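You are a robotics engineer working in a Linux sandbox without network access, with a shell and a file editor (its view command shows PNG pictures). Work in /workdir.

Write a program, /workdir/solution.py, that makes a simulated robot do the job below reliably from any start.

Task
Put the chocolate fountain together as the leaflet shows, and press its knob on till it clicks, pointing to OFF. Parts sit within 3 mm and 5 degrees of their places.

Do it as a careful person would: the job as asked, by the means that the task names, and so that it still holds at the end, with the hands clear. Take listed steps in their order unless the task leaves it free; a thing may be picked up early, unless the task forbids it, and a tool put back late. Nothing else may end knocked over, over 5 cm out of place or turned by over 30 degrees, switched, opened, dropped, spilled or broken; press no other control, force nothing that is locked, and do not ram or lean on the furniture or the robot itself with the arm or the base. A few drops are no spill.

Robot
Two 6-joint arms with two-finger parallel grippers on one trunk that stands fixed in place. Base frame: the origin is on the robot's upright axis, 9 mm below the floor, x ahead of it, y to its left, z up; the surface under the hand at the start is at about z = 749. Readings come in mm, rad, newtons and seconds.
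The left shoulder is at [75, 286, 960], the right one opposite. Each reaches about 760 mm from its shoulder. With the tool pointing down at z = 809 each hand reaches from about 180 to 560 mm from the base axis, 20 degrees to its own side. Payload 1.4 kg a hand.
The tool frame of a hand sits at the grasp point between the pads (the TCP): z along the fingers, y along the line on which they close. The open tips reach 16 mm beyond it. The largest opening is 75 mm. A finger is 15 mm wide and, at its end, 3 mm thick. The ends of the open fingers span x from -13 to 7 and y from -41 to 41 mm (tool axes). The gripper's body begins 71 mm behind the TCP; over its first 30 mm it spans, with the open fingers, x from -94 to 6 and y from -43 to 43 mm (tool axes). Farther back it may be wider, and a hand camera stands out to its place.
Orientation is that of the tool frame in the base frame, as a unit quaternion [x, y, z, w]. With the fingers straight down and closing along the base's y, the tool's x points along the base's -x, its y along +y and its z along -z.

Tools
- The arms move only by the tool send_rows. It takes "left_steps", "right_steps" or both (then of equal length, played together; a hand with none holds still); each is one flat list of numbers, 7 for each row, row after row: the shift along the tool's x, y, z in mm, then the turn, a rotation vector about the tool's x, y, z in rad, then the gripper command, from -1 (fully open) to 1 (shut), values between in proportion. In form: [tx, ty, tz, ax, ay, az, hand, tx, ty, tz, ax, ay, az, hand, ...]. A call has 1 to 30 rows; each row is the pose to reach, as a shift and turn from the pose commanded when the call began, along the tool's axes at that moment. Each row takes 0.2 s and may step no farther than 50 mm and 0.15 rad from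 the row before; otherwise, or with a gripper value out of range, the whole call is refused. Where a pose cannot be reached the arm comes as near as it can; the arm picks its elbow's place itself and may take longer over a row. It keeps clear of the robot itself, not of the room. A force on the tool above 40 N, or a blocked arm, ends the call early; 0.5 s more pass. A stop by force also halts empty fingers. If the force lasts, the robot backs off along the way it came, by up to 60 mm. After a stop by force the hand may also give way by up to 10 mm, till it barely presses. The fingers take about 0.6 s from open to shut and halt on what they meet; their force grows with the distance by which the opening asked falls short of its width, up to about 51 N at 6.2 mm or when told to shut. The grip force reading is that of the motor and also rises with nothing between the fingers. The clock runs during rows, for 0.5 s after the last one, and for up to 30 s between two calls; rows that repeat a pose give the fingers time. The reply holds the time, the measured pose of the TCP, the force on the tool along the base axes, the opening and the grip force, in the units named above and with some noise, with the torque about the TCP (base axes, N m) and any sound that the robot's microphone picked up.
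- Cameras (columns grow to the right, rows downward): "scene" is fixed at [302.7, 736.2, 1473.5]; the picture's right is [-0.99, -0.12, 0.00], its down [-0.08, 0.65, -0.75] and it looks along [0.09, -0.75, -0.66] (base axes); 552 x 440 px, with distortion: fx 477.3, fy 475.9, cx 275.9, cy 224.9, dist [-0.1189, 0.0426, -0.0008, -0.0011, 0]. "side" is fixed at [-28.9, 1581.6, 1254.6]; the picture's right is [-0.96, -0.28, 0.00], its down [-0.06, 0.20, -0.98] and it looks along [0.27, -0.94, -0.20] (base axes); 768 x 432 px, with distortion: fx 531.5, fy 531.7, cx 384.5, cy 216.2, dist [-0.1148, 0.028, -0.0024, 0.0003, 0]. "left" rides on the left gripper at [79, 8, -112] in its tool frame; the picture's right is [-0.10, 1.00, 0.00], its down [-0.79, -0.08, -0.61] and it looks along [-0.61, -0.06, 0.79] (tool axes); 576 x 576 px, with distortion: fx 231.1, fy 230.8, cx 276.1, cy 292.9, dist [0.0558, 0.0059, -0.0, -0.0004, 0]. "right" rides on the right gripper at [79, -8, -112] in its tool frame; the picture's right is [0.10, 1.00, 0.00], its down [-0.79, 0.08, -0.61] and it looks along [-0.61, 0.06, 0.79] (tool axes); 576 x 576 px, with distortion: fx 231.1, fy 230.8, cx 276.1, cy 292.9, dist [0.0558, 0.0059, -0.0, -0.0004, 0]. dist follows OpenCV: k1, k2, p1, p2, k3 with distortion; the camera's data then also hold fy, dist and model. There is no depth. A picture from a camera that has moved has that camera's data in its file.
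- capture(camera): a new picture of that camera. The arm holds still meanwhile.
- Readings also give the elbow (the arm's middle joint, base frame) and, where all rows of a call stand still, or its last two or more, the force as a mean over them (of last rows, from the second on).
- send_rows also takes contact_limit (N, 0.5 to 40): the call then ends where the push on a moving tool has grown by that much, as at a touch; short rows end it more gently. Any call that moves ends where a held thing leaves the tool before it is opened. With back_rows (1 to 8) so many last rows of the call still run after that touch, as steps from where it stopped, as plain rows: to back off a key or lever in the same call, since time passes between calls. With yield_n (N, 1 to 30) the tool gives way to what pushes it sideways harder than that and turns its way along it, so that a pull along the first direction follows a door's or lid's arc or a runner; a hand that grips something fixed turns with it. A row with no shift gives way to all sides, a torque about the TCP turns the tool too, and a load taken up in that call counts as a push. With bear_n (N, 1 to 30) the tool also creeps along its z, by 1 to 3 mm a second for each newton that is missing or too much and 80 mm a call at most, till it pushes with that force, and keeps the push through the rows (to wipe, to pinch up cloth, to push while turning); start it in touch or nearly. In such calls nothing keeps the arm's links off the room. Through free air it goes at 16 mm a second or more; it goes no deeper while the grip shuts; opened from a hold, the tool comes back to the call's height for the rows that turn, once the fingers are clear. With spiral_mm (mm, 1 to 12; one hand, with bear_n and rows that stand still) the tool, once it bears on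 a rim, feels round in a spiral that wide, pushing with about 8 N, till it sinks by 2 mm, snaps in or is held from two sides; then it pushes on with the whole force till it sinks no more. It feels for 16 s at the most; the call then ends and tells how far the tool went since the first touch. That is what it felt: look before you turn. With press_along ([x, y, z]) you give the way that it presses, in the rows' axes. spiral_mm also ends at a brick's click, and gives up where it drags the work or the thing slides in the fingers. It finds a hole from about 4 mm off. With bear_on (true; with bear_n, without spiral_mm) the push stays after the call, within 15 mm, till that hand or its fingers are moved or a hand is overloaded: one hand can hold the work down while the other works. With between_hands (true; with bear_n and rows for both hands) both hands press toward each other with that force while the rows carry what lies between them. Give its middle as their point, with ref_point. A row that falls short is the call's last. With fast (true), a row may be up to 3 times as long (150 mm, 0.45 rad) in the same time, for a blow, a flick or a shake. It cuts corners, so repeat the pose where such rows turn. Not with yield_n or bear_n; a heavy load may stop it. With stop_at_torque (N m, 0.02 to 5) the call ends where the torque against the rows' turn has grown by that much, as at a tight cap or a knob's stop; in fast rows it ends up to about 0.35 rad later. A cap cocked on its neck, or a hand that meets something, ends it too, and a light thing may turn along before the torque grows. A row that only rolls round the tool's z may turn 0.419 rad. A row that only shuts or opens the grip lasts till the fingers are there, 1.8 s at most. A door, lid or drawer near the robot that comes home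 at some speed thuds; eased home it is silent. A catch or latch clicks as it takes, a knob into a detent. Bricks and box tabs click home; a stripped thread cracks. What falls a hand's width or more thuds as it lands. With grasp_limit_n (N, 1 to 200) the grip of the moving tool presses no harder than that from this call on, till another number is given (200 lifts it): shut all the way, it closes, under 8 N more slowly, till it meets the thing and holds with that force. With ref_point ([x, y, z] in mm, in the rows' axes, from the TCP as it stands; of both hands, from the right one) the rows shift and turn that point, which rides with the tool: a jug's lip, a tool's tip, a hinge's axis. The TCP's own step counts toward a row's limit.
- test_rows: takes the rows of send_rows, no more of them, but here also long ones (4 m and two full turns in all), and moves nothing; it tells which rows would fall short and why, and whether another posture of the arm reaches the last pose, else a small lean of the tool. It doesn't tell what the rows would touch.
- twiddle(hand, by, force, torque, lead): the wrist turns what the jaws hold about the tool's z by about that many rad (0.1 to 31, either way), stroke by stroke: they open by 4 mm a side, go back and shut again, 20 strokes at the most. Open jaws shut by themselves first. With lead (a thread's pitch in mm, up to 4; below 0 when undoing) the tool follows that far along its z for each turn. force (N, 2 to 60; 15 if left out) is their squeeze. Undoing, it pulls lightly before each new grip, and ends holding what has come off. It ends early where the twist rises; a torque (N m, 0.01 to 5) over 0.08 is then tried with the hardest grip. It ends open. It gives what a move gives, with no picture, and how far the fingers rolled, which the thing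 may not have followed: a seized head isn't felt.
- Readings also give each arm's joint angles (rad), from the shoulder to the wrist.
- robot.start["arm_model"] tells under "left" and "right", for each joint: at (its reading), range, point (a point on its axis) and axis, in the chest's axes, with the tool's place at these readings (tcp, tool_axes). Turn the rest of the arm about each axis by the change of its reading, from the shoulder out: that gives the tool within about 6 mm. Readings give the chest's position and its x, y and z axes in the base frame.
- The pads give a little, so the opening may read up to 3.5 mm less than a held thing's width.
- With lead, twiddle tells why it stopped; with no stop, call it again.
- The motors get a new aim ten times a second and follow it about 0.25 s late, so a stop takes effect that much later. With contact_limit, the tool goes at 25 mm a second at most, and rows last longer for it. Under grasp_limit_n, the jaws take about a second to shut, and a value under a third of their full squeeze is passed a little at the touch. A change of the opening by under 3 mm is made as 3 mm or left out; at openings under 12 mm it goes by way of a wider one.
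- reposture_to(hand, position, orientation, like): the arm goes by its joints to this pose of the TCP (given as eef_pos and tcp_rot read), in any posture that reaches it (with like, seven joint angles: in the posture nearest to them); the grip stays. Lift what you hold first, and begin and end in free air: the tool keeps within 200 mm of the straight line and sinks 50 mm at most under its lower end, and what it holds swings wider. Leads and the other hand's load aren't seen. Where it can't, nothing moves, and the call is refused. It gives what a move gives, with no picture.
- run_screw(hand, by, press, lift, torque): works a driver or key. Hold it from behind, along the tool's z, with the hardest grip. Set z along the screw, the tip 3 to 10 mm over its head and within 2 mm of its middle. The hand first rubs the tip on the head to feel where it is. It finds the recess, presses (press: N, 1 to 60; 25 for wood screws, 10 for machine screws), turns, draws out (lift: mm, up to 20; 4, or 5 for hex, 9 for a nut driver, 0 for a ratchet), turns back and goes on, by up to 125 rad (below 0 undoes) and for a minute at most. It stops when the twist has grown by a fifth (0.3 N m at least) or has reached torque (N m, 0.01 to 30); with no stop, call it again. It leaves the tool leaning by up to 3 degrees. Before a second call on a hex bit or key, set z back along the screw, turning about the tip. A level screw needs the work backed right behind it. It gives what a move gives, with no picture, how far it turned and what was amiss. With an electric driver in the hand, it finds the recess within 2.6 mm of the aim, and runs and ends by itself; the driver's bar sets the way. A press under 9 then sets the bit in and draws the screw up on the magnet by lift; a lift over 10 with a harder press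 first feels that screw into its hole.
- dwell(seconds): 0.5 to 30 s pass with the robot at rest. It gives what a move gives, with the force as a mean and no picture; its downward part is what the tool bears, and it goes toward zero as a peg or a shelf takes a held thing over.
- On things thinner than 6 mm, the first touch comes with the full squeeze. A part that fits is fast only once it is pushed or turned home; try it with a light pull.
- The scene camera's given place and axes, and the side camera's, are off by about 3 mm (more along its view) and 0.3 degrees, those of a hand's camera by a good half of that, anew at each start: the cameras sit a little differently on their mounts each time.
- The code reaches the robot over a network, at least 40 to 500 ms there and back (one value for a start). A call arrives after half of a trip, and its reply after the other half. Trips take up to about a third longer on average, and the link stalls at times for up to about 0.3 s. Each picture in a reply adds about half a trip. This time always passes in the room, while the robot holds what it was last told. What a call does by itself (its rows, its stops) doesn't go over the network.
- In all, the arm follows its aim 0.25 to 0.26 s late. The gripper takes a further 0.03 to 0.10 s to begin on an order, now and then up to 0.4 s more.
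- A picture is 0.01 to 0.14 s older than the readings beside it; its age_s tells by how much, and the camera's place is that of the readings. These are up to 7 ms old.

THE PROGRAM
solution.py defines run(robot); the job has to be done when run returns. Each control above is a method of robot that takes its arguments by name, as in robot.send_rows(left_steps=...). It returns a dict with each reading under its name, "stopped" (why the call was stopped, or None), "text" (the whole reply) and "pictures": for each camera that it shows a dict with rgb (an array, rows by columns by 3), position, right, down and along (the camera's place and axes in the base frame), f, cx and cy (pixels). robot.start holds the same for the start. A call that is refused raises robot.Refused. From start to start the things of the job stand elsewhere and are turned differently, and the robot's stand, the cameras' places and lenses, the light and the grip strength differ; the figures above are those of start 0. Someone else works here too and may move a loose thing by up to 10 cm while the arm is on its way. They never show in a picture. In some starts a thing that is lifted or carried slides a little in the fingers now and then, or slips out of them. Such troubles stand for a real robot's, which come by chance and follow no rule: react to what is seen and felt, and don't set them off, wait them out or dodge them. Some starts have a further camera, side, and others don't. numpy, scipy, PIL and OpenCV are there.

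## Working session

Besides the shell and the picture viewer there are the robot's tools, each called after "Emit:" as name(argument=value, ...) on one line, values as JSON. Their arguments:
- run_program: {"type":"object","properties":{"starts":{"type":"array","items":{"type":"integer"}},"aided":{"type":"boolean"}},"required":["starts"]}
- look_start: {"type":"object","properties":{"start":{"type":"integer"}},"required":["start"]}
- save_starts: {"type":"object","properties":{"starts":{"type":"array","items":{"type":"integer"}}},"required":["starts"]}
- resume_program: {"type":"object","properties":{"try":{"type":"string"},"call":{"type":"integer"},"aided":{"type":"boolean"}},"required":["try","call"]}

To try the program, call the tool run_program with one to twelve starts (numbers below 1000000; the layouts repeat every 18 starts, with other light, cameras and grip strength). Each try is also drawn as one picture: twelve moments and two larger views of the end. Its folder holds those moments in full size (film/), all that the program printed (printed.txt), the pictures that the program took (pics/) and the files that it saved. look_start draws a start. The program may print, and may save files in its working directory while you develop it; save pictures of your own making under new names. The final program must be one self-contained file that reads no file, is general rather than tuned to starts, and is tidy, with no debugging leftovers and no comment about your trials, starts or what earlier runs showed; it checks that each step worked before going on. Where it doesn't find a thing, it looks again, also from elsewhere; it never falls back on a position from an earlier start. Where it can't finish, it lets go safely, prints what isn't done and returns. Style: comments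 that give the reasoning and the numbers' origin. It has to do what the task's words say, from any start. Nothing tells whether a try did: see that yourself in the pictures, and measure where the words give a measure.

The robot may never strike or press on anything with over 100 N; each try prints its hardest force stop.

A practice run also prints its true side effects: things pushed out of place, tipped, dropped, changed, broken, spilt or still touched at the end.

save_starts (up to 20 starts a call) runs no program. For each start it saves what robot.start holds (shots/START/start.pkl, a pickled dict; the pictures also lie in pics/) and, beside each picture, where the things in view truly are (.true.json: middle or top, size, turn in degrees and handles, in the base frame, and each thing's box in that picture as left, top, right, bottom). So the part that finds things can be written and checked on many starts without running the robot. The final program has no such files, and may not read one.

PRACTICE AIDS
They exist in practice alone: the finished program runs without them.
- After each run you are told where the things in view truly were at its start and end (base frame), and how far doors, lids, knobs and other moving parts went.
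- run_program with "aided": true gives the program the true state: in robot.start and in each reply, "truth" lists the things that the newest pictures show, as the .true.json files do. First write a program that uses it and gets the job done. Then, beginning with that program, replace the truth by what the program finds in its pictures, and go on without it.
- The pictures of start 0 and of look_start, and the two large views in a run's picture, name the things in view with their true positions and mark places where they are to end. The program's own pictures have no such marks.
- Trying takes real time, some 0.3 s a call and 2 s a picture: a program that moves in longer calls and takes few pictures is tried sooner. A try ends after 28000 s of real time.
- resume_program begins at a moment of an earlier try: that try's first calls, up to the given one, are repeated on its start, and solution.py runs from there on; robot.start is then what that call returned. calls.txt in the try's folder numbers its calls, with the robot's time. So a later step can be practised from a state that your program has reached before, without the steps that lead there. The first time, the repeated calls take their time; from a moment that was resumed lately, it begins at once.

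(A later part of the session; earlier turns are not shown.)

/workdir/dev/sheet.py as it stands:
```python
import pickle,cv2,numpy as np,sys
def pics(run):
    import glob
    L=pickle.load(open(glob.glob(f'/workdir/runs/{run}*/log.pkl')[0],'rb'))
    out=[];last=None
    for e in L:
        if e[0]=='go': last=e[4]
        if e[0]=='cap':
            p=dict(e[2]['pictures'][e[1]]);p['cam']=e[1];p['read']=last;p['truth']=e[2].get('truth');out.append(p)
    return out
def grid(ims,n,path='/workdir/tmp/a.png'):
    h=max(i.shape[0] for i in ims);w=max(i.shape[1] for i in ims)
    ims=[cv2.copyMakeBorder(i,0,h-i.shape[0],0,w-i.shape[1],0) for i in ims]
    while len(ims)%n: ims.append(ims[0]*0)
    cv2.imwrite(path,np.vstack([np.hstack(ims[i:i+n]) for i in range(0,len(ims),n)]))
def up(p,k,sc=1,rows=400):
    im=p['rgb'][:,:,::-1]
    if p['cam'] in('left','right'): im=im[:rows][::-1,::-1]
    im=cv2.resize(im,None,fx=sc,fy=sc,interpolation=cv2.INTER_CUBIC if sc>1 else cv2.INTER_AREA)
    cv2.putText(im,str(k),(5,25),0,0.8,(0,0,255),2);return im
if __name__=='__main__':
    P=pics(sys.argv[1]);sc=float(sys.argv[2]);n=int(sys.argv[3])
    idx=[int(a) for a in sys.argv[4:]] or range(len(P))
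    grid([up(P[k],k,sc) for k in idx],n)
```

```bash
cd /workdir && cat src/f_plan.py src/i_run.py; cat dev/knobs.py
```

```text
# ---------------------------------------------------------------- keeping clear

PARK = np.array([0, -0.7, 1.4, 1.1, 0, 0])  # folded back, high over its own shoulder


class Room:
    """How near one arm, with what it holds, comes to everything else."""

    PACE = np.array([450.0, 450.0, 350.0, 220.0, 170.0, 120.0])  # about the mm that the hand goes per rad

    def __init__(self, world, side, gap=None, without=(), moved=None, other=(), floors=()):
        """moved: poses that replace the believed ones; other: postures that the other arm has yet to take;
        floors: what the fingertips are meant to come close to, so that their room there counts manyfold."""
        self.world, self.side, self.floors = world, side, floors
        self.hand = hand_balls(world.arms[side].gap if gap is None else gap)
        self.balls = self.hand.copy()
        held = [name for name in world.held_by(side) if name not in without and name not in (moved or {})]
        for name in held:
            skin = apply(world.local(name), SHAPES[name].skin)
            self.balls = np.vstack([self.balls, np.c_[skin, np.zeros(len(skin))]])
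        poses = {**world.poses(), **(moved or {})}
        self.things = {name: T for name, T in poses.items() if name not in [*without, *held]}
        points, axes, T = world.links(OTHER[side], np.array([world.arms[OTHER[side]].q, *other]))
        centres, radii = link_balls(points, axes)
        rough = np.array([(-10, 0, -15, 55), (-45, 0, -70, 75), (-44, 0, -150, 50), (60, 0, -122, 50)], float)
        self.other = (np.concatenate([centres, apply(T, rough[:, :3])], 1).reshape(-1, 3),
                      np.tile(np.r_[radii, rough[:, 3]], len(T)))
        self.fence, self.table = world.fence(), world.where("table")[2, 3]

    def clearance(self, q):
        """Millimetres of free room (60 at most) for each of the postures q (k, 6)."""
        if len(q) > 400:
            return np.concatenate([self.clearance(q[i:i + 400]) for i in range(0, len(q), 400)])
        points, axes, T = self.world.links(self.side, q)
        centres, radii = link_balls(points, axes)
        X = np.concatenate([apply(T, self.balls[:, :3]), centres], 1).reshape(-1, 3)
        fold = np.tile(np.r_[np.interp(self.balls[:, 2], [-30, 0, 15], [1, 3, 10]), np.ones(len(radii))], len(q))
        radii = np.tile(np.r_[self.balls[:, 3], radii], len(q))
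        above = X[:, 2] - self.table
        # The leaflet (265 mm high, leaning back) and other people's things begin 35 mm outside the parts.
        inside = -(X[:, :2] @ self.fence[:, :2].T + self.fence[:, 2]).max(1)
        centres, others = self.other
        apart = (X * X).sum(1)[:, None] - 2 * X @ centres.T + (centres * centres).sum(1)
        d = np.min([np.maximum(inside + 35 + 0.35 * above, above - 275), (np.sqrt(np.maximum(apart, 0)) - others).min(1)]
                   + [box_distance(X, *np.array(box)) for box in TRUNK], 0) - radii

        def count(name, which, distance):
            room = distance - radii[which]
            d[which] = np.minimum(d[which], (room + 2) * fold[which] - 2 if name in self.floors else room)

        count("table", slice(None), above - self.world.unseen)
        for name, at in self.things.items():
            shape = SHAPES[name]
            near = np.nonzero(np.abs(X - middle(name, at)).max(1) < np.hypot(shape.span, shape.height / 2) + 90)[0]
            local = apply(inverse(at), X[near])
            beyond = box_distance(local, np.array([-shape.span] * 2 + [0]), np.array([shape.span] * 2 + [shape.height]))
            count(name, near, np.maximum(shape.distance(local), beyond))
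        return np.minimum(d.reshape(len(q), -1).min(1), np.minimum(3 * guard(self.side, q, self.hand), 60))

    def in_sight(self, eye, point):
        """Whether nothing hides a point, but for the parts on whose axis it lies."""
        X = point + np.linspace(0.05, 1, 30)[:, None] * (eye - point)
        centres, radii = self.other
        hiding = [SHAPES[name].distance(apply(inverse(at), X)) for name, at in self.things.items()
                  if np.linalg.norm((middle(name, at) - point)[:2]) > 25]
        hiding += [box_distance(X, *np.array(box)) for box in TRUNK]
        return np.min(hiding) > 8 and (np.linalg.norm(X[10:, None] - centres, axis=2) > radii).all()

    def line(self, a, b, step):
        n = int(np.linalg.norm((b - a) * self.PACE) / step) + 1
        return a + np.linspace(0, 1, n + 1)[1:, None] * (b - a)

    def route(self, start, goal):
        """A short way through joint space with 30 mm to spare, or less where it must.

        Trees are grown from both ends, first straight up, till they meet; then corners are cut.
        """
        ends = np.array([start, goal])
        spare, rng = self.clearance(ends), np.random.default_rng(0)

        def toward(a, b):
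            """The postures on the line from a to b, as far as it is free."""
            q = self.line(a, b, 14)
            away = np.linalg.norm((q[:, None] - ends) * self.PACE, axis=2)
            needed = np.minimum(margin, (np.minimum(spare, 0.8 * spare) - 2 + margin / 300 * away).min(1))
            for i in range(0, len(q), 16):
                free = self.clearance(q[i:i + 16]) >= needed[i:i + 16]
                if not free.all():
                    return np.vstack([a, q[:i + free.argmin()]])
            return np.vstack([a, q])

        def grow(tree, target):
            branch = min(tree, key=lambda branch: np.linalg.norm((branch[-1] - target) * self.PACE))
            q = toward(branch[-1], target)
            arrived = np.allclose(q[-1], target)
            tree.append(branch + [q[-1] if arrived else q[(len(q) - 1) * 3 // 4]])
            return arrived

        trees = [[start]], [[goal]]
        for k in range(900):
            margin, near = np.interp(k, [200, 600], [30, 12]), trees[k % 2][-1][-1]
            if k < 12:
                target = backward(self.side, shifted(forward(self.side, near), 40 * (k > 0) * UP))
            elif k % 14 < 2:
                target = PARK
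            else:
                near = trees[k % 2][rng.integers(len(trees[k % 2]))][-1]
                target = near + (rng.normal(size=6) - [0, 0.6, 0.3, 0, 0, 0]) * rng.uniform(20, 160) / self.PACE
            grow(trees[k % 2], np.clip(target, Q_LOW + 0.04, Q_HIGH - 0.04))
            if grow(trees[1 - k % 2], trees[k % 2][-1][-1]):
                break
            trees[1 - k % 2].insert(0, trees[1 - k % 2].pop())
        else:
            raise Trouble(f"there is no free way for the {self.side} arm")
        way = trees[0][-1] + trees[1][-1][-2::-1]
        for k in range(4 * len(way) + 12):
            way = [way[0]] + [b for a, b in zip(way, way[1:]) if not np.allclose(a, b)]
            if len(way) < 3:
                break
            i, j = np.sort(rng.choice(len(way) - 1, 2, replace=False))
            s, t = rng.random(2) * (k % 2)
            a, b = way[i] + s * (way[i + 1] - way[i]), way[j + 1] + t * (way[j] - way[j + 1])
            if np.allclose(toward(a, b)[-1], b):
                way[i + 1:j + 1] = a, b
        return np.array(way + [goal])


def guard(side, q, hand):
    """How far (mm) postures q stay from what the robot's own guard forbids, which goes by the readings:
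    the hand near the plate, the upper arm or the pedestal, and the camera folded onto the wrist.
    The distances are those at which test_rows begins to object."""
    points, axes, T = chain(side, q)
    centres, radii = link_balls(points, axes)
    X = np.concatenate([apply(T, hand[:, :3]), centres[:, -3:]], 1)
    radii = np.r_[hand[:, 3] - 9 * (hand[:, 0] > 80), radii[-3:]]  # it takes the camera to be smaller
    shoulder, along = points[:, 1:2], unit(points[:, 2:3] - points[:, 1:2])
    off_arm = X - shoulder - along * np.clip(((X - shoulder) * along).sum(2, keepdims=True), 0, UPPER_ARM)
    off_pedestal = np.maximum(X - ROOT[side], [-np.inf, -np.inf, 0])
    room = np.min([box_distance(X, *np.array(TRUNK[0])) - 8, np.linalg.norm(off_arm, axis=2) - 58,
                   np.linalg.norm(off_pedestal, axis=2) - 66], 0) - radii
    return np.minimum(room.min(1), 100 * np.maximum(1.0 - q[:, 4] * np.sign(q[:, 5]), 1.8 - np.abs(q[:, 5])))


# ---------------------------------------------------------------- choosing a grasp

BACK_OFF = pose((0, 0, -55))
HARDEST_PRESS = 30.0  # N; push fits take up to 25


class Grasp:
    """The tool's pose in a part's frame, with the width held and the opening to come with."""

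    def __init__(self, pitch, on_part, on_pad, width, gap, cost=0.0):
        R = pointing(0.0, pitch)
        self.hold = pose(on_part - R @ on_pad, R)
        self.pitch, self.width, self.gap, self.cost = pitch, width, gap, cost


def by_the_tips(pitch, floor, *rest):
    """A grasp that keeps the fingertips, which span x from -3 to 8, above a height on the part."""
    x = 2.5 + 5 * np.clip(pitch / 40, -1, 1)
    dip = max((corner - x) * np.sin(np.radians(pitch)) for corner in (-3, 8))
    return Grasp(pitch, (floor + dip) * UP, (x, 0, 16), *rest)


def grasps(name):
    """The pitch is reckoned from the part's own axis; the steepest are for parts that lie or stand on their heads."""
    h, steep = SHAPES[name].height, np.r_[-165:-44:15, 90:181:15]
    if name == "base":  # by the boss that carries the basin
        return [by_the_tips(p, 79, 34, 70, abs(p - 25) / 40) for p in range(0, 56, 5)]
    if name == "basin":  # by the rim, with the finger inside just short of the sloping floor
        return [Grasp(p, (0, s * 91.2, 31), (0, 0, 6), 3.5, 30, abs(p - 35) / 30) for p in range(-20, 56, 5) for s in (-1, 1)]
    if name == "auger":
        return ([Grasp(p, UP * z, (0, 0, -3), 23, 60, abs(p - 60) / 40 + abs(z - 110) / 100)
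                 for p in range(30, 86, 5) for z in (110, 140, 165)]
                + [Grasp(p, UP * 110, (0, 0, 7), 23, 60, 5) for p in np.r_[-135:-44:15, 45:136:10]]
                + [Grasp(p, UP * 170, (0, 0, 7), 23, 60, 6) for p in range(80, 101, 5)])
    if name == "knob":  # best by the faces of its fin; its disc can be taken from any side
        return ([by_the_tips(p, 10, 12, 42, abs(p) / 80) for p in range(-40, 61, 5)]
                + [by_the_tips(p, 0, 32, 42, 1.5) for p in (-35, -30, -25, -15, 0, 15, 30, 40, 50)])
    if "tier" in name:  # by the collar, which is only 13 mm high: the tips stay 3 mm over the cone
        pitches = np.r_[-30:30:10, 30:65:2]
        lowest = 7.5 * np.abs(np.sin(np.radians(pitches))) + 10 * np.cos(np.radians(pitches))
        width, gap = 46, 75
        usual = [Grasp(p, UP * (h - 10 + low), (0, 0, 6), width, gap, abs(p - 50) / 40) for p, low in zip(pitches, lowest)]
    else:  # the crown by its rim, a tube by its neck
        width, gap, depth = (56, 75, 7) if name == "crown" else (34, 62, 12)
        usual = [Grasp(p, UP * (h - depth), (0, 0, 3), width, gap, abs(p - 50) / 40) for p in np.r_[-40:20:10, 20:86:5, steep]]
    # At arm's length only the fingertips get there, with the camera just clear of the table.
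    return usual + [Grasp(p, UP * (h - 5), (3, 0, 11), width, gap, 5) for p in range(52, 82, 2)]


def rate(world, name, T, rise, press=False, moved=None):
    """What it costs to take a part at T, or to leave it there, with room to lift it by rise:
    for each arm, each grasp and each of the HEADINGS by which that is spun about the part's axis."""
    options = grasps(name)
    tools = (T @ HEADINGS @ np.array([grasp.hold for grasp in options])[:, None]).reshape(-1, 4, 4)
    costs = []
    for side in SIDES:
        room = Room(world, side, options[0].gap, [name], moved, floors=["table"] + ["base", "shaft"] * press)
        postures = [world.joints(side, tools @ BACK_OFF)] + [world.joints(side, shifted(tools, h * UP)) for h in (rise, rise / 2, 0)]
        room_left = np.min([joint_room(q) for q in postures], 0)
        spare = np.where(room_left > 0.04, 60.0, -99)
        if press:
            pressed = postures[-1] + give(side, postures[-1], (HARDEST_PRESS / 9.81, 13 * UP))
            spare[(guard(side, pressed, room.hand) < 2) | (joint_room(pressed) < 0.02)] = -99
        for q in postures[::-1]:
            ok = spare > -4
            if ok.any():
                spare[ok] = np.minimum(spare[ok], room.clearance(q[ok]))
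        # The hand's model is a little too fat, so it may overlap things by a hair, at a high price.
        cost = (np.interp(spare, [-4, 3, 8, 15, 25], [60, 12, 4, 1.2, 0], left=np.inf)
                + 0.25 / np.clip(room_left, 0.01, 0.35) + 0.5 * (postures[-1][:, 4:] ** 2).sum(1))
        costs.append(cost.reshape(len(options), -1) + [[grasp.cost / 2] for grasp in options])
    return np.array(costs)


class Move:
    """The cheapest way to take a part and leave it, from the rates at both ends."""

    def __init__(self, name, source, target):
        options = grasps(name)
        if name in ("base", "knob"):  # not round, so they are left with the spin with which they were taken
            off_fin = np.outer([grasp.width == 12 for grasp in options], np.abs(HEADINGS[:, 0, 1]) > 0.01)
            source = target = (source + target) / 2 + np.where(off_fin, np.inf, 0)
        total = source.min(2) + target.min(2)
        i = np.unravel_index(total.argmin(), total.shape)
        self.cost, self.side, self.grasp = total[i], SIDES[i[0]], options[i[1]]
        self.take, self.put = HEADINGS[source[i].argmin()], HEADINGS[target[i].argmin()]


def cheapest(name, rates):
    return Move(name, rates, rates).cost / 2


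def free_spots(world, name, later):
    """Places on the table with room round them for a part, the handiest first and some way apart."""
    table, patch = world.where("table")[2, 3], world.patch()
    X = np.array([(x, y, table) for x in range(240, 620, 15) for y in range(-600, 600, 15)])
    room = np.minimum(-(X[:, :2] @ patch.T[:2] + patch[:, 2]).max(1) + 25, 130)
    for other, T in [*world.poses().items(), *(later or {}).items()]:
        if other != name:
            room = np.minimum(room, np.linalg.norm(X[:, None, :2] - apply(T, SHAPES[other].skin)[:, :2], axis=2).min(1))
    stretch = np.min([np.abs(np.linalg.norm((X - ROOT[side])[:, :2], axis=1) - 350) for side in SIDES], 0)
    merit = np.where(room > max(SHAPES[name].radius, SHAPES[name].height / 2 - 15) + 15,
                     room - 0.3 * stretch - 0.3 * np.maximum(330 - X[:, 0], 0), -np.inf)
    while np.isfinite(merit.max()):
        best = X[merit.argmax()]
        merit[np.linalg.norm(X - best, axis=1) < 80] = -np.inf
        yield pose(best)


def halts(world, name, later):
    """Poses in which a part can be left on the table, with the rates for leaving it and for taking it again."""
    for place in itertools.islice(free_spots(world, name, later), 6):
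        if name != "auger":  # too slender to be stood up without its peg
            leave = rate(world, name, place, 55)
            take = rate(world, name, place, 55, moved=later) if later else leave
            for k in range(len(HEADINGS) if name == "knob" else 1):
                yield place @ HEADINGS[k], np.roll(leave, -k, 2), np.roll(take, -k, 2)
        if lean(world.where(name)) > 30:
            for T in place @ HEADINGS[::6] @ tipped(name, TIPPED[name][0]):
                leave = rate(world, name, T, 55)
                yield T, leave, leave


def plan_carry(world, name, target, failed=(), later=None):
    """The next move for a part, and the pose on the table that it ends in, or None for its seat.

    target: the rates at its seat. Where no grasp serves well at both ends, the part is first set down
    where it can be taken anew. With later (the poses of other parts by then) it has to be set down.
    Grasps like those of moves that have failed cost more.
    """
    source = rate(world, name, world.where(name), 55)
    for move in failed:
        source[SIDES.index(move.side)] += [[3.0 * (abs(grasp.pitch - move.grasp.pitch) < 8)] for grasp in grasps(name)]
    move, spot = Move(name, source, target), None
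    least, enough = np.inf if later else move.cost, cheapest(name, source) + cheapest(name, target) + 12
    for T, leave, take in halts(world, name, later) if least > enough else ():
        if least <= enough and not np.allclose(middle(name, T), middle(name, spot)):
            break
        there, onward = Move(name, source, leave), Move(name, take, target)
        if there.cost + onward.cost + 5 < least:
            least, move, spot = there.cost + onward.cost + 5, there, T
    if np.isinf(least):
        raise Trouble(f"no grasp takes the {name} to its place")
    return move, spot


# ---------------------------------------------------------------- choosing where to look from

def plan_view(world, side, point, distance, slope, across=None, other=()):
    """Joints from which a hand's camera sees point, as near as may be from that distance, looking
    down by slope degrees, and square to the heading across."""
    pitch, yaw, away, dip = (a.ravel() for a in np.meshgrid(
        np.radians(np.arange(-10, 91, 10)), np.radians(np.arange(-150, 151, 12.5)),
        distance * np.array([0.85, 1, 1.25, 1.6, 2]), np.radians([16, 28])))
    R = turn(2, yaw) @ turn(1, np.pi - pitch)
    mount = world.mount(side)
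    # The fingers cover the picture's middle and what lies beyond it, so the point is put short of that.
    sight = (R @ mount[:3, :3] @ np.stack([0 * dip, -np.sin(dip), np.cos(dip)], 1)[..., None])[..., 0]
    eyes = point - away[:, None] * sight
    q = world.joints(side, pose(eyes - R @ mount[:3, 3], R))
    cost = (3 * np.log(away / distance) ** 2 + ((np.degrees(np.arcsin(-sight[:, 2])) - slope) / 25) ** 2
            + 0.15 * (q[:, 4:] ** 2).sum(1) + np.linalg.norm((q - world.arms[side].q) * Room.PACE, axis=1) / 1500)
    if across is not None:
        cost += 2 * (unit(sight[:, :2]) @ level(across)[:2]) ** 2
    order = np.argsort(cost)[joint_room(q[np.argsort(cost)]) > 0.12]
    room = Room(world, side, other=other)
    hidden = []
    for batch in np.array_split(order[:1500], 25):
        for i in batch[room.clearance(q[batch]) > 30] if len(batch) else ():
            if room.in_sight(eyes[i], point):
                return q[i]
            hidden.append(q[i])
    if not hidden:
        raise Trouble(f"the {side} hand has no free view")
    return hidden[0]  # it still shows what lies round the point


# ---------------------------------------------------------------- the job

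def better_base(world, first_heading):
    """A pose of the base in which the knob's seat is easier to get at, or None if it is good as it is.

    The turn from the first heading stays at 23 degrees, well within the 30 allowed. It is made about a
    point 100 mm along the panel, so that a sideways pull does most of it; the middle moves some 20 mm.
    """
    base = world.where("base")
    others = np.vstack([apply(T, SHAPES[name].skin) for name, T in world.poses().items() if world.bottom(name) != "base"])
    finished = {**{name: seat(world, name) for name in STEPS}, "base": base, "shaft": world.where("shaft")}

    def cost(T):
        moved = {name: T @ inverse(base) @ at for name, at in finished.items()}
        return cheapest("knob", rate(world, "knob", moved["knob"], 18, True, moved))

    options = [(cost(base) - 3, None)]
    for degrees in (-23, 23, -16, 16) if options[0][0] > 4 else ():
        angle = wrap(first_heading + np.radians(degrees) - heading(base[:, 0]))
        # The soft arm may leave the boss behind, so there has to be room for a turn about the boss, too.
        poses = [spun(base, apply(base, (x, 0, 0)), angle) for x in (100, 60, 20)]
        if 0.08 < abs(angle) < 0.5 and min(SHAPES["base"].distance(apply(inverse(T), others)).min() for T in poses) > 6:
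            options.append((cost(poses[1]), poses[0]))
    return min(options, key=first)[1]


def turn_base(job):
    """A panel that faces away is out of reach once the basin is on, so the bare base is turned a little."""
    world = job.world
    first_heading = heading(world.where("base")[:, 0])
    for _ in range(3):
        job.tidy()
        T = better_base(world, first_heading)
        move = T is not None and Move("base", rate(world, "base", world.where("base"), 10), rate(world, "base", T, 10))
        if not move or np.isinf(move.cost):
            return
        carry = Carry(job, "base", move)
        try:
            carry.drag(T)
        except Trouble:
            carry.give_up()
            job.astray.add("base")


def bring(job, name, later=None):
    """Takes a part to its seat, or with later (see plan_carry) only to a handier place on the table."""
    world, failed, spot = job.world, [], None
    for attempt in range(9):
        job.tidy()
        if seated(world, name):
            return
        if world.parent[name] not in SIDES:
            move, spot = plan_carry(world, name, seat_rates(world, name), failed, later)
            job.carry = Carry(job, name, move)
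        try:
            if world.parent[name] not in SIDES:
                job.carry.take()
            if spot is None:
                job.carry.fit()
            else:
                job.carry.set_down(spot)
                if later:
                    return
        except Trouble as trouble:
            if attempt or not isinstance(trouble, Missing):
                failed.append(job.carry.move)
            try:
                job.carry.give_up(keep=isinstance(trouble, Missing))
            except Trouble:
                job.carry.give_up()
    if not seated(world, name):
        raise Trouble(f"the {name} could not be fitted")


def make_room(job):
    """Parts are moved out of the way first where the basin has to be drawn past them, or where the growing
    fountain would hem them in."""
    world, order = job.world, list(STEPS)
    for k, name in list(enumerate(order))[2:]:
        job.tidy()
        at, out, later = world.where(name), way_out(world, "basin"), {part: seat(world, part) for part in order[:k]}
        drawn = shifted(world.where("basin"), out)
        if out.any() and np.linalg.norm((drawn - at)[:2, 3]) < SHAPES["basin"].radius + SHAPES[name].radius + 25:
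            later = {"basin": drawn}
        else:
            then = cheapest(name, rate(world, name, at, 55, moved=later))
            if then <= 9 or then <= cheapest(name, rate(world, name, at, 55)) + 4:
                continue
        with contextlib.suppress(Trouble):  # it may still be got at in its turn
            bring(job, name, later)


def inspect(job):
    """Looks at the whole fountain from both sides, and gives the parts that are not seen in their places."""
    world = job.world
    views = [view for side in SIDES for view in job.look_at(apply(world.where("base"), (30, 0, 150)), [side], 330, 35)]
    return [name for name in STEPS
            if not seated(world, name) or np.fmax.reduce([view.share(name) for view in views] + [np.nan]) < UNSEEN]


def run(robot):
    job, undone = Job(robot), list(STEPS)
    try:
        job.survey()
        turn_base(job)
        make_room(job)
        while undone:
            bring(job, undone[0])
            undone.pop(0)
        undone = inspect(job)
    except Trouble as trouble:
        print(f"Stopping: {trouble}.")
        if job.carry and job.carry.holding():
            with contextlib.suppress(Trouble):
                job.carry.give_up()
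    for side in SIDES:
        with contextlib.suppress(Trouble):
            job.park(side)
    print(f"Not fitted: {', '.join(undone)}." if undone else "The fountain is put together, with its knob at OFF.")
exec(open('/workdir/dev/lib.py').read())
import re
# every lowering of the knob: believed and true offset just before, where it ended
for d in [d for a in sys.argv[1:] for d in sorted(glob.glob(f'/workdir/runs/{a}'))]:
    L=open(d+'/printed.txt').read().split('\n');R=None;last=None;on=False;k=0
    for l in L:
        if 'FIT knob' in l: on=True;R=R or Run(os.path.basename(d));print(os.path.basename(d),' '.join(l.split()[4:8]));k=0
        if 'GIVE_UP' in l: on=False
        m=re.match(r' *(\d+) .*rel \[(.*?)\]',l)
        if on and m:
            n=int(m[1]);r=np.array(m[2].split(),float)
            if last is not None and last[2]>9.3 and r[2]<9 and k<2:
                k+=1;c=[R.caps[j][2]['truth'] for j in R.caps if j<n][-2:];T={TN.get(t['name']):t for x in c for t in x}
                if 'knob' in T and 'base' in T:
                    W=true_poses(list(T.values()));fresh=max(j for j in R.caps if j<n)==n-1
                    print('   ',n,'believed',last,'->',r,'true at look',apply(inverse(W['shaft']@on_carrier('knob')),W['knob'][:3,3]),'dyaw',T['knob']['yaw']-T['base']['yaw'],'tilt',T['knob']['tilt'],'bel at look',(lambda w:(inverse(seat(w,'knob'))@w.where('knob'))[:3,3])(R.view(max(i for i,s in enumerate(R.snap) if s[0]<n)).world))
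            last=r
```

```bash
cd /workdir && cat src/d_world.py dev/trace.py dev/hooks.py; ls runs; cat dev/lg dev/sum
```

```text
# ---------------------------------------------------------------- what is believed to be where

class World:
    """A Kalman filter over a tree of frames: table, parts, cameras and the two arms.

    The hands are up to 6 degrees from where they are read, so every picture also calibrates the
    arm that took it: its mount, each joint's offset, its sag under weight, and its play, which is
    drawn afresh whenever the joint moves. A frame has six unknowns: a shift and a turn away from
    its anchor, both along its parent's axes.
    """

    PLAY = np.array([0.002, 0.001, 0.001, 0.002, 0.0025, 0.0025])  # rad left over once the rest is fitted

    def __init__(self, arms, pictures):
        self.arms = arms
        self.x, self.P = np.zeros(0), np.zeros((0, 0))
        self.slot, self.parent, self.anchor = {}, {}, {}
        self.travelled = {side: np.zeros(6) for side in SIDES}
        self.unseen = 205.0  # the height of the tallest part that has yet to be found
        self.covered = np.zeros((0, 2))
        self.put("table", None, pose(740 * UP), [0, 0, 10, 0, 0, 0])
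        for side in SIDES:
            self.put(side + " root", None, pose(ROOT[side]), [10, 8, 8, 0.012, 0.02, 0.005])
            self.reset(side + " offsets", [0.02, 0.02, 0.03, 0.06, 0.06, 0.04])
            self.reset(side + " sag", [0, 0.0007, 0.001, 0.004, 0.004, 0.004])
            self.x[self.slot[side + " sag"]] = [0, 0.001, 0.0005, 0.008, 0.008, 0.008]  # rad for each N m
            self.reset(side + " play", self.PLAY)
            mount = inverse(forward(side, arms[side].q)) @ camera_pose(pictures[side])
            self.put(side + " camera", side, mount, [1.2] * 3 + [0.003] * 3)
        for name in set(pictures) - set(SIDES):
            self.put(name + " camera", None, camera_pose(pictures[name]), [3] * 3 + [0.005] * 3)
        self.first_doubt = self.P.copy()

    def relax(self, share):
        """Gives the calibration a share of its first doubt back, so that a bad match does not stick."""
        n = len(self.first_doubt)
        self.P[:n, :n] += share ** 2 * self.first_doubt

    def reset(self, name, doubt):
        if name not in self.slot:
            self.slot[name] = slice(len(self.x), len(self.x) + 6)
            self.x, self.P = np.pad(self.x, (0, 6)), np.pad(self.P, (0, 6))
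        s = self.slot[name]
        self.x[s] = self.P[s] = self.P[:, s] = 0
        self.loosen(name, doubt)

    def loosen(self, name, doubt):
        self.P[self.slot[name], self.slot[name]] += np.diag(np.square(doubt))

    def put(self, name, parent, at, doubt):
        self.parent[name], self.anchor[name] = parent, at
        self.reset(name, doubt)

    def renew_play(self, arms):
        for side in SIDES:
            s = self.slot[side + " play"]
            kept = np.exp(-np.abs(arms[side].travelled - self.travelled[side]) / 0.01)
            self.travelled[side] = arms[side].travelled
            self.x[s] *= kept
            self.P[s] *= kept[:, None]
            self.P[:, s] *= kept
            self.loosen(side + " play", self.PLAY * np.sqrt(1 - kept ** 2))

    def local(self, name):
        x, at = self.x[self.slot[name]], self.anchor[name]
        return pose(at[:3, 3] + x[:3], rotation(x[3:]) @ at[:3, :3])

    def frame(self, name, arms=None):
        """A frame's pose, and its motion (shift at the origin, turn) for each unknown: 6 x n."""
        if name is None:
            return np.eye(4), np.zeros((6, len(self.x)))
        if name in SIDES:
            arm = (arms or self.arms)[name]
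            A = self.frame(name + " root")[1]
            points, axes, T = self.links(name, arm.q, arm.load)
            motion = np.vstack([np.cross(points, axes).T, axes.T])
            A[:, self.slot[name + " offsets"]] = A[:, self.slot[name + " play"]] = motion
            A[:, self.slot[name + " sag"]] = motion * joint_loads(name, arm.q, arm.load)
            return T, A
        above, A = self.frame(self.parent[name], arms)
        T, R = above @ self.local(name), above[:3, :3]
        A[:, self.slot[name]] = np.block([[R, np.cross(T[:3, 3], R.T).T], [0 * R, R]])
        return T, A

    def where(self, name):
        return self.frame(name)[0]

    def mount(self, side):
        return self.local(side + " camera")

    def parts(self):
        return [name for name in SHAPES if self.bottom(name) in self.parent]

    def bottom(self, name):
        """The lowest part of the stack that a part is in."""
        return self.bottom(self.parent[name]) if self.parent.get(name) in SHAPES else name

    def stack(self, bottom):
        return [name for name in SHAPES if self.bottom(name) == bottom]

    def held_by(self, parent):
        return [name for name in self.parts() if self.parent[name] == parent]

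    def poses(self):
        return {name: self.where(name) for name in self.parts()}

    def patch(self, more=np.zeros((0, 2))):
        """The sides of the patch of table on which parts have been seen."""
        for name in self.held_by("table"):
            self.covered = np.vstack([self.covered, apply(self.where(name), SHAPES[name].skin)[:, :2]])
            self.covered = self.covered[ConvexHull(self.covered).vertices]
        return ConvexHull(np.vstack([self.covered, more])).equations

    def fence(self):
        """The same with the robot's own plate taken in."""
        return self.patch(list(itertools.product(*np.transpose(TRUNK[0])[:2])))

    def joint_error(self, side, q, load=None):
        offsets, sag, play = (self.x[self.slot[side + kind]] for kind in (" offsets", " sag", " play"))
        return offsets + play + sag * joint_loads(side, q, load or self.arms[side].load)

    def links(self, side, q, load=None):
        """Like chain, but where the arm truly is when its joints read q."""
        points, axes, T = chain(side, q + self.joint_error(side, q, load))
        G = self.local(side + " root") @ pose(-ROOT[side])
        return apply(G, points), axes @ G[:3, :3].T, G @ T

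    def joints(self, side, T):
        """What the joints have to read for the tool to be truly at T."""
        true = backward(side, pose(ROOT[side]) @ inverse(self.local(side + " root")) @ T)
        q = true - self.joint_error(side, true - self.x[self.slot[side + " offsets"]])
        return true - self.joint_error(side, q)


def camera_pose(picture):
    axes = np.array([picture["right"], picture["down"], picture["along"]], float).T
    return pose(picture["position"], Rotation.from_matrix(axes).as_matrix())
def _wrap(cls,name,after=None,before=None):
    f=getattr(cls,name)
    def g(self,*a,**k):
        if before: before(self,*a,**k)
        r=f(self,*a,**k)
        if after: after(self,r,*a,**k)
        return r
    setattr(cls,name,g)
def _p(job,*a): print(f'{job.robot.n:4d} {job.robot.t:5.0f}s',*a)
def _errs(job,names=None):
    if not job.robot.truth: return ''
    out=[];w=job.world;E={}
    for t in job.robot.truth:
        n=TN.get(t['name'])
        if n in w.parts():
            T=w.where(n);c=apply(T,(40*(n=='base'),0,SHAPES[n].height/2));E[n]=c-t['centre']
    if not E: return ''
    m=np.median(list(E.values()),0)
    return ' |'+''.join(f' {sn(n)}{(e-m).round()}' for n,e in E.items() if np.abs(e-m).max()>(3.5 if w.parent[n]=='table' else 2))
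def _before_look(job,cam,*a,**k): job.robot.pre=freeze(job)
def _after_look(job,v,cam,*a,**k):
    post=freeze(job);post[0].pop('P');job.robot.pre[0]['P']=job.robot.pre[0]['P'].astype(np.float64)
    SNAP.append((job.robot.n,cam,job.robot.pre,post))
    _p(job,f'look#{len(SNAP)-1}',cam,' '.join(f'{sn(n)}:{a*100:.0f}/{b}' for n,(a,b) in v.seen.items() if b>=20),_errs(job))
_wrap(Job,'look',_after_look,_before_look)
def _after_ease(job,r,side,*a,**k):
    A=job.arms[side];h=job.world.held_by(side);x=''
    if h and h[0] in STEPS and STEPS[h[0]][0] in job.world.parent:
        d=inverse(seat(job.world,h[0]))@job.world.where(h[0])
        if np.hypot(*d[:2,3])<30: x=f'rel {d[:3,3]} lean {lean(d):.1f}'+(f' yaw {np.degrees(heading(d[:,0])):.1f}' if h[0]=='knob' else '')
    _p(job,'  ease',side,r,x,'trim',(1000*A.trim).round(),'F',A.force)
_wrap(Job,'ease',_after_ease)
def _mark(tag):
    def f(o,*a,**k):
        job=getattr(o,'job',o);c=(o.name,o.side,{**vars(o.move),'grasp':vars(o.grasp)},a) if job is not o else a
        STATE[job.robot.n]=STATE.get(job.robot.n) or (*freeze(job),tag,c)
        _p(job,tag.upper(),*((o.name,o.side,f'p{o.grasp.pitch} y{np.degrees(heading(o.move.put[:,0])):.0f} w{o.grasp.width} c{o.move.cost:.0f}') if job is not o else a),f'cpu {time.process_time():.0f}')
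    return f
for _n in('survey','find_again'): _wrap(Job,_n,None,_mark(_n))
for _n in('fit','take','set_down','press','give_up','rub','drag','lose'): _wrap(Carry,_n,None,_mark(_n))
_tb=turn_base
def turn_base(job): _mark('turn_base')(job);job.robot.job=job;return _tb(job)
_asm=bring
def bring(job,name,later=None): _mark('assemble')(job,name);job.robot.job=job;return _asm(job,name,later)
_wrap(Arm,'set_gap',lambda A,r,mm,**k:print(f'{A.robot.n:4d}          gap',mm,'->',A.gap))
_find=TableMap.find
def _f(self,names,*a,**k):
    r=list(_find(self,names,*a,**k));print('      find',' '.join(f'{sn(n)}:{s:.2f}@{T[0,3]:.0f},{T[1,3]:.0f}' for s,n,T in r));return iter(r)
TableMap.find=_f
_ti=Trouble.__init__
def _t(self,*a): print('   !! Trouble',*a);_ti(self,*a)
Trouble.__init__=_t
_run=run
def run(robot):
    robot=Spy(robot);np.set_printoptions(precision=1,suppress=True,linewidth=190)
    try: (globals().get('main') or _run)(robot)
    except Exception: print(traceback.format_exc())
    print('END',robot.n,robot.t,'cpu',time.process_time());save();print('\n'*3000)


# ======== dev hooks
import pickle, time, traceback
np.set_printoptions(precision=1,suppress=True,linewidth=190)
LOG=[];SNAP=[];STATE={}
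class Spy:
    def __init__(s,r): s.r=r;s.start=r.start;s.Refused=r.Refused;s.n=0;s.last=r.start;s.truth=r.start.get('truth');s.t=0;LOG.append(('start',r.start))
    def __getattr__(s,name):
        if name.startswith('__'): raise AttributeError(name)
        def f(**kw):
            s.n+=1;out=getattr(s.r,name)(**kw)
            if name=='capture': LOG.append(('cap',kw['camera'],out,s.n));s.truth=out.get('truth')
            elif name!='test_rows':
                LOG.append(('go',name,kw,s.n,out));s.last=out;s.t=out.get('clock',s.t)
                extra=[l for l in out['text'].split('\n') if not l.startswith(('left_','right_','chest','clock')) and 'joints allow' not in l and 'mean' not in l]
                if extra or out['stopped']: print('   [call',s.n,name,extra,out['stopped'],']')
            for t in out.get('truth') or ():
                n=TN.get(t['name']);job=s.__dict__.get('job')
                if n and job:
                    c=np.array(t['centre']);was=s.__dict__.setdefault('was',{})
                    if job.world.parent.get(n) in SIDES: was.pop(n,None);continue
                    if n in was and np.linalg.norm(c-was[n])>4: print('   ** MOVED at call',s.n,n,was[n],'->',c,'tilt',t['tilt'])
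                    was[n]=c
            return out
        return f
def save(): pickle.dump(LOG,open('log.pkl','wb'));pickle.dump(SNAP,open('snap.pkl','wb'));pickle.dump(STATE,open('state.pkl','wb'))
def freeze(job):
    w={k:copy.deepcopy(v) for k,v in job.world.__dict__.items() if k!='arms'}
    a={s:{k:copy.deepcopy(v) for k,v in A.__dict__.items() if k not in('robot','reply')} for s,A in job.arms.items()}
    j={k:copy.deepcopy(v) for k,v in job.__dict__.items() if k not in('robot','arms','world','carry')}
    return w,a,j
def thaw(job,st):
    job.world.__dict__.update(copy.deepcopy(st[0]));job.__dict__.update(copy.deepcopy(st[2]))
    for s in SIDES: job.arms[s].__dict__.update(copy.deepcopy(st[1][s]))
def blank_job(robot):
    job=Job.__new__(Job);job.robot=robot;job.carry=None;job.arms={s:Arm.__new__(Arm) for s in SIDES}
    for A in job.arms.values(): A.robot=robot;A.reply=getattr(robot,'start',None)
    job.world=World.__new__(World);job.world.arms=job.arms;return job
def sn(n): return ''.join(p[:2] for p in n.split()) if ' ' in n else n[:5]
002_start5
003_start0
004_start0
005_start0
006_start0
007_start0
014_start0
015_start0
015_start1
015_start3
016_start4
016_start8
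017_start0
017_start1
017_start2
018_start1
018_start3
018_start4
018_start6
018_start7
018_start8
019_start2
020_start2
021_start18
021_start20
021_start21
021_start22
021_start23
021_start26
021_start27
021_start28
021_start30
021_start31
021_start32
021_start34
022_start23
022_start27
022_start31
023_start23
023_start27
023_start31
023_start34
025_start38
025_start40
025_start41
025_start43
025_start45
025_start46
025_start48
025_start49
025_start52
#!/bin/bash
# dev/lg RUNDIR from to [width]: log lines between call numbers
awk -v a=$2 -v b=$3 '/^ *[0-9]+ /{n=$1} n>=a && n<=b && NF' /workdir/runs/$1/printed.txt | sed '/^Traceback/,$d' | sed -E 's/ +/ /g; s/\. / /g; s/\.\]/]/g; s/\[ /[/g; s/ \| *$//' | cut -c1-${4:-170}
#!/bin/bash
# dev/sum RUNGLOB: troubles and ends
for d in /workdir/runs/$1; do echo "== $(basename $d) $(grep '^END' $d/printed.txt | cut -c1-26)"; grep -E '!!|\*\*|\[call|FIND_AGAIN|ASSEMBLE|Error|not done' $d/printed.txt | sed -E 's/.*ASSEMBLE (..)[a-z]* ?(..)?[a-z]* cpu.*/@\1\2/; s/ +/ /g; s/ cpu.*//; s/Trouble //; s/the //g; s/ is not where it was/ missing/; s/send_rows //' | cut -c1-${2:-110} | awk '/^@/{p=$0;next}{if(p){printf "%s",p;p=""};printf "%s;",$0}END{print " " p}'; done
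```

```bash
cd /workdir && grep -n "FIT knob" runs/025*/printed.txt | cut -c1-200; n=$(grep -m1 "FIT knob" runs/025_start38/printed.txt | awk '{print $1}'); dev/lg 025_start38 $n $((n+45)) 220
```

```text
runs/025_start38/printed.txt:289: 358  1080s FIT knob left p-15 y-120 w32 c9 cpu 153
runs/025_start38/printed.txt:358: 447  1396s FIT knob left p-15 y-120 w32 c12 cpu 161
runs/025_start38/printed.txt:418: 527  1673s FIT knob left p-15 y-120 w32 c15 cpu 169
runs/025_start38/printed.txt:491: 628  1999s FIT knob left p-25 y-120 w32 c8 cpu 181
runs/025_start38/printed.txt:551: 734  2307s FIT knob left p-25 y-120 w32 c11 cpu 187
runs/025_start38/printed.txt:617: 818  2604s FIT knob left p-25 y-120 w32 c14 cpu 193
runs/025_start38/printed.txt:683: 902  2898s FIT knob left p-25 y-120 w32 c17 cpu 200
runs/025_start40/printed.txt:295: 369  1072s FIT knob left p-25 y-158 w32 c6 cpu 140
runs/025_start40/printed.txt:353: 445  1321s FIT knob left p-15 y-150 w32 c9 cpu 146
runs/025_start40/printed.txt:416: 555  1634s FIT knob right p-15 y128 w32 c8 cpu 154
runs/025_start43/printed.txt:407: 499  1587s FIT knob left p-25 y-173 w32 c6 cpu 193
runs/025_start45/printed.txt:315: 391  1142s FIT knob left p-25 y-120 w32 c9 cpu 154
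runs/025_start46/printed.txt:338: 426  1201s FIT knob right p-15 y135 w32 c5 cpu 165
runs/025_start48/printed.txt:300: 376  1079s FIT knob right p-25 y135 w32 c5 cpu 145
runs/025_start49/printed.txt:328: 416  1235s FIT knob right p-25 y112 w32 c10 cpu 154
runs/025_start52/printed.txt:317: 393  1100s FIT knob right p-25 y120 w32 c8 cpu 149
runs/025_start52/printed.txt:381: 475  1377s FIT knob right p-25 y120 w32 c11 cpu 155
 358 1080s look#116 left knob:73/80 | knob[-1 0 -6]
 358 1080s FIT knob left p-15 y-120 w32 c9 cpu 153
 363 1096s look#117 left base:76/27 basin:93/68 lati:98/30 knob:71/80 | knob[0 1 -4]
 364 1096s look#118 right base:61/125 basin:53/139 lati:50/24 knob:59/29 | knob[-0 0 -2] peg[4 2 -1]
 366 1108s ease left [2.1 0.5 4 ] rel [-2.1 -0.2 20 ] lean 0.4 yaw 0.1 trim [1 -2 -6 4 -1 0] F [-7 4 0]
 367 1108s look#119 left base:63/47 basin:87/57 knob:63/80 | knob[0 1 -4] peg[4 2 -1]
 368 1108s look#120 right base:57/125 basin:52/139 lati:54/24 knob:56/37
 369 1115s ease left [-2.5 -0.3 -4.6] rel [2.5 -0.1 11.4] lean 0.5 yaw -0.0 trim [-0 0 -0 1 -2 -1] F [-0.5 0.1 -0.8]
 370 1120s ease left [-1.1 -1 -2.8] rel [1.3 0.8 13.2] lean 0.3 yaw 0.0 trim [0 3 2 -2 -1 -1] F [-5.8 2.2 -0.4]
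 371 1124s ease left [0.5 -1.9 2.4] rel [-0.2 2 18.4] lean 0.4 yaw 0.0 trim [0 6 -5 5 -1 1] F [-10.4 3.5 0.3]
 372 1129s ease left [-0.5 -0.7 -2.1] rel [0.6 0.6 13.9] lean 0.5 yaw 0.4 trim [0 9 -5 4 -1 1] F [-1.3 0.3 -0.5]
 373 1131s ease left [-0.9 -1.1 -1 ] rel [1.1 0.9 12 ] lean 0.5 yaw 0.4 trim [0 9 -5 4 -1 1] F [3.4 -1.5 -0.7]
 374 1131s look#121 left base:66/42 basin:83/45 knob:56/84 | peg[4 2 -1]
 375 1131s look#122 right base:57/118 basin:55/139 lati:56/25 knob:58/38 | peg[4 2 -1]
 376 1138s ease left [-1.4 -0.9 -1.5] rel [1.5 0.6 11.5] lean 0.3 yaw -0.0 trim [-2 10 -5 5 -3 -1] F [-5.6 1.1 -0.7]
 377 1142s ease left [-0.7 -1.3 -0 ] rel [1 1.2 13 ] lean 0.3 yaw 0.0 trim [0 9 -3 2 -2 1] F [-3.1 1.1 -0.7]
 378 1147s ease left [-1.7 -0.7 -1.7] rel [1.8 0.5 11.3] lean 0.5 yaw 0.5 trim [0 9 2 1 -2 1] F [4.5 -0.8 0 ]
 379 1151s ease left [-0.4 -1.9 0.3] rel [0.7 1.8 13.3] lean 0.4 yaw 0.4 trim [0 9 0 1 -1 1] F [7.8 -2.5 0 ]
 380 1155s ease left [3.6 -3.6 10.2] rel [-3 4.2 7.2] lean 1.2 yaw 0.5 trim [0 9 0 1 -1 1] F [-5.9 3.1 0.1]
 380 1155s RUB knob left p-15 y-120 w32 c9 cpu 156
 384 1174s ease left [3.1 -2.2 10 ] rel [-2.7 2.7 7 ] lean 1.1 yaw 0.0 trim [0 9 0 1 -1 1] F [-6.6 3 1.1]
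 385 1179s ease left [1.1 -0.8 2.2] rel [-0.9 0.9 15.2] lean 0.3 yaw -0.0 trim [0 9 0 1 -1 1] F [1.4 -0.3 -0.8]
 386 1179s look#123 left base:78/28 basin:85/51 knob:57/85
 387 1179s look#124 right base:55/125 basin:55/138 lati:59/25 knob:60/40
 388 1185s ease left [-0.8 -0.5 -1 ] rel [0.9 0.4 14.2] lean 0.7 yaw 0.3 trim [0 9 0 1 -1 1] F [-3.7 1.7 -1.4]
 389 1190s ease left [-1.1 -0.9 -1.8] rel [1.3 0.7 13.4] lean 0.6 yaw 0.4 trim [0 9 0 1 -1 1] F [4.8 -1.9 -0.8]
 390 1194s ease left [-0.4 -0.9 -1 ] rel [0.6 0.8 14.2] lean 0.6 yaw 0.3 trim [0 9 0 1 -1 1] F [6.6 -1.7 0.4]
 391 1198s ease left [0.5 -0.8 1 ] rel [-0.3 0.9 16.2] lean 0.5 yaw 0.3 trim [0 9 0 1 -1 1] F [-4.3 2.1 -0.6]
 392 1203s ease left [4.2 -3.8 11.4] rel [-3.5 4.4 8.4] lean 1.5 yaw 0.1 trim [0 9 0 1 -1 1] F [-4.9 1.5 0 ]
 392 1203s RUB knob left p-15 y-120 w32 c9 cpu 157
 396 1222s ease left [3.3 -3.2 11 ] rel [-2.7 3.7 8 ] lean 1.4 yaw 0.1 trim [0 9 0 1 -1 1] F [-3.2 1.4 1.7]
 397 1228s ease left [0.3 -0 -0.7] rel [-0.2 0 13.3] lean 0.1 yaw 0.1 trim [0 9 0 1 -1 1] F [-4.5 2.5 -1.3]
 398 1228s look#125 left base:45/27 basin:80/49 knob:62/84 | peg[4 2 -1]
 399 1228s look#126 right base:53/120 basin:57/138 lati:56/25 knob:47/38 | peg[4 2 -1]
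 400 1234s ease left [0.7 -0.1 -1.2] rel [-0.6 0.3 12.1] lean 0.5 yaw 0.4 trim [0 9 0 1 -1 1] F [4.7 -2.3 -0.1]
 401 1238s ease left [-0.3 0.5 -1.9] rel [0.2 -0.6 11.4] lean 0.5 yaw 0.3 trim [0 9 0 1 -1 1] F [-0.3 0.1 -1.4]
 402 1243s ease left [0.8 -0.2 -1.2] rel [-0.8 0.3 12.1] lean 0.3 yaw 0.2 trim [0 9 0 1 -1 1] F [6.5 -2.9 -0.3]
 403 1247s ease left [0.3 0.1 0.1] rel [-0.3 -0 13.4] lean 0.1 yaw 0.1 trim [0 9 0 1 -1 1] F [-8.8 2 -1 ]
```

```bash
cd /workdir && grep -l "thaw" tmp/*.py dev/*.py; cat $(grep -l "thaw" tmp/e*.py | tail -1); cat dev/lib.py; cat dev/build.py
```

```text
dev/hooks.py
dev/lib.py
import os;os.environ["OMP_NUM_THREADS"]=os.environ["OPENBLAS_NUM_THREADS"]="1"
import glob,sys
sys.path.insert(0,'/workdir/dev')
for _f in sorted(glob.glob('/workdir/src/*.py'))+['/workdir/dev/hooks.py','/workdir/dev/stub.py']: exec(compile(open(_f).read(),_f,'exec'))
from sheet import grid,pics,up
LAYOUTS=list(range(18))+[25,29,36,43,50,56,65,79,82]
import json,os
class Run:
    def __init__(s,name):
        d=glob.glob(f'/workdir/runs/{name}')[0];s.d=d;s.log=pickle.load(open(d+'/log.pkl','rb'));s.snap=pickle.load(open(d+'/snap.pkl','rb'));s.state=pickle.load(open(d+'/state.pkl','rb'))
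        s.caps={e[3]:e for e in s.log if e[0]=='cap'};s.start=s.log[0][1]
    def job(s,st):
        j=blank_job(FakeRobot(s.start));thaw(j,st);return j
    def view(s,k,post=True):
        n,cam,pre,po=s.snap[k];j=s.job(pre)
        if post: thaw(j,po)
        return View(j.world,cam,s.caps[n][2]['pictures'][cam])
    def truth(s,k): return s.caps[s.snap[k][0]][2].get('truth')
def crop(v,point,half=70,sc=4,dots=True,label=''):
    eye=v.eye();c=v.project(np.array([point],float),eye)[0];M=np.array([[sc,0,-(c[0]-half)*sc],[0,sc,-(c[1]-half)*sc]])
    im=cv2.warpAffine((v.image[:,:,::-1]**1.6*255).astype(np.uint8),M,(int(2*half*sc),)*2,flags=cv2.INTER_CUBIC);cov=v.covers()
    for n,T in cov[2].items() if dots else ():
        for u in v.outline(n,T,eye,cov)[1]: cv2.circle(im,tuple(np.round((M@np.r_[u,1])*8).astype(int)),9,(255,0,255),-1,cv2.LINE_AA,3)
    im=np.ascontiguousarray(im[::-1,::-1]) if v.camera in SIDES else im
    cv2.putText(im,str(label),(5,22),0,.7,(0,0,255),2);return im
import sys,glob
# python3 dev/build.py [extra files...]  -> solution.py
mods=sorted(glob.glob('/workdir/src/*.py'))
def text(extra=()): return '\n\n\n'.join(open(f).read().strip('\n') for f in mods+list(extra))+'\n'
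if __name__=='__main__':
    t=text(sys.argv[1:]);compile(t,'solution.py','exec');open('/workdir/solution.py','w').write(t);print(t.count('\n'),'lines')
```

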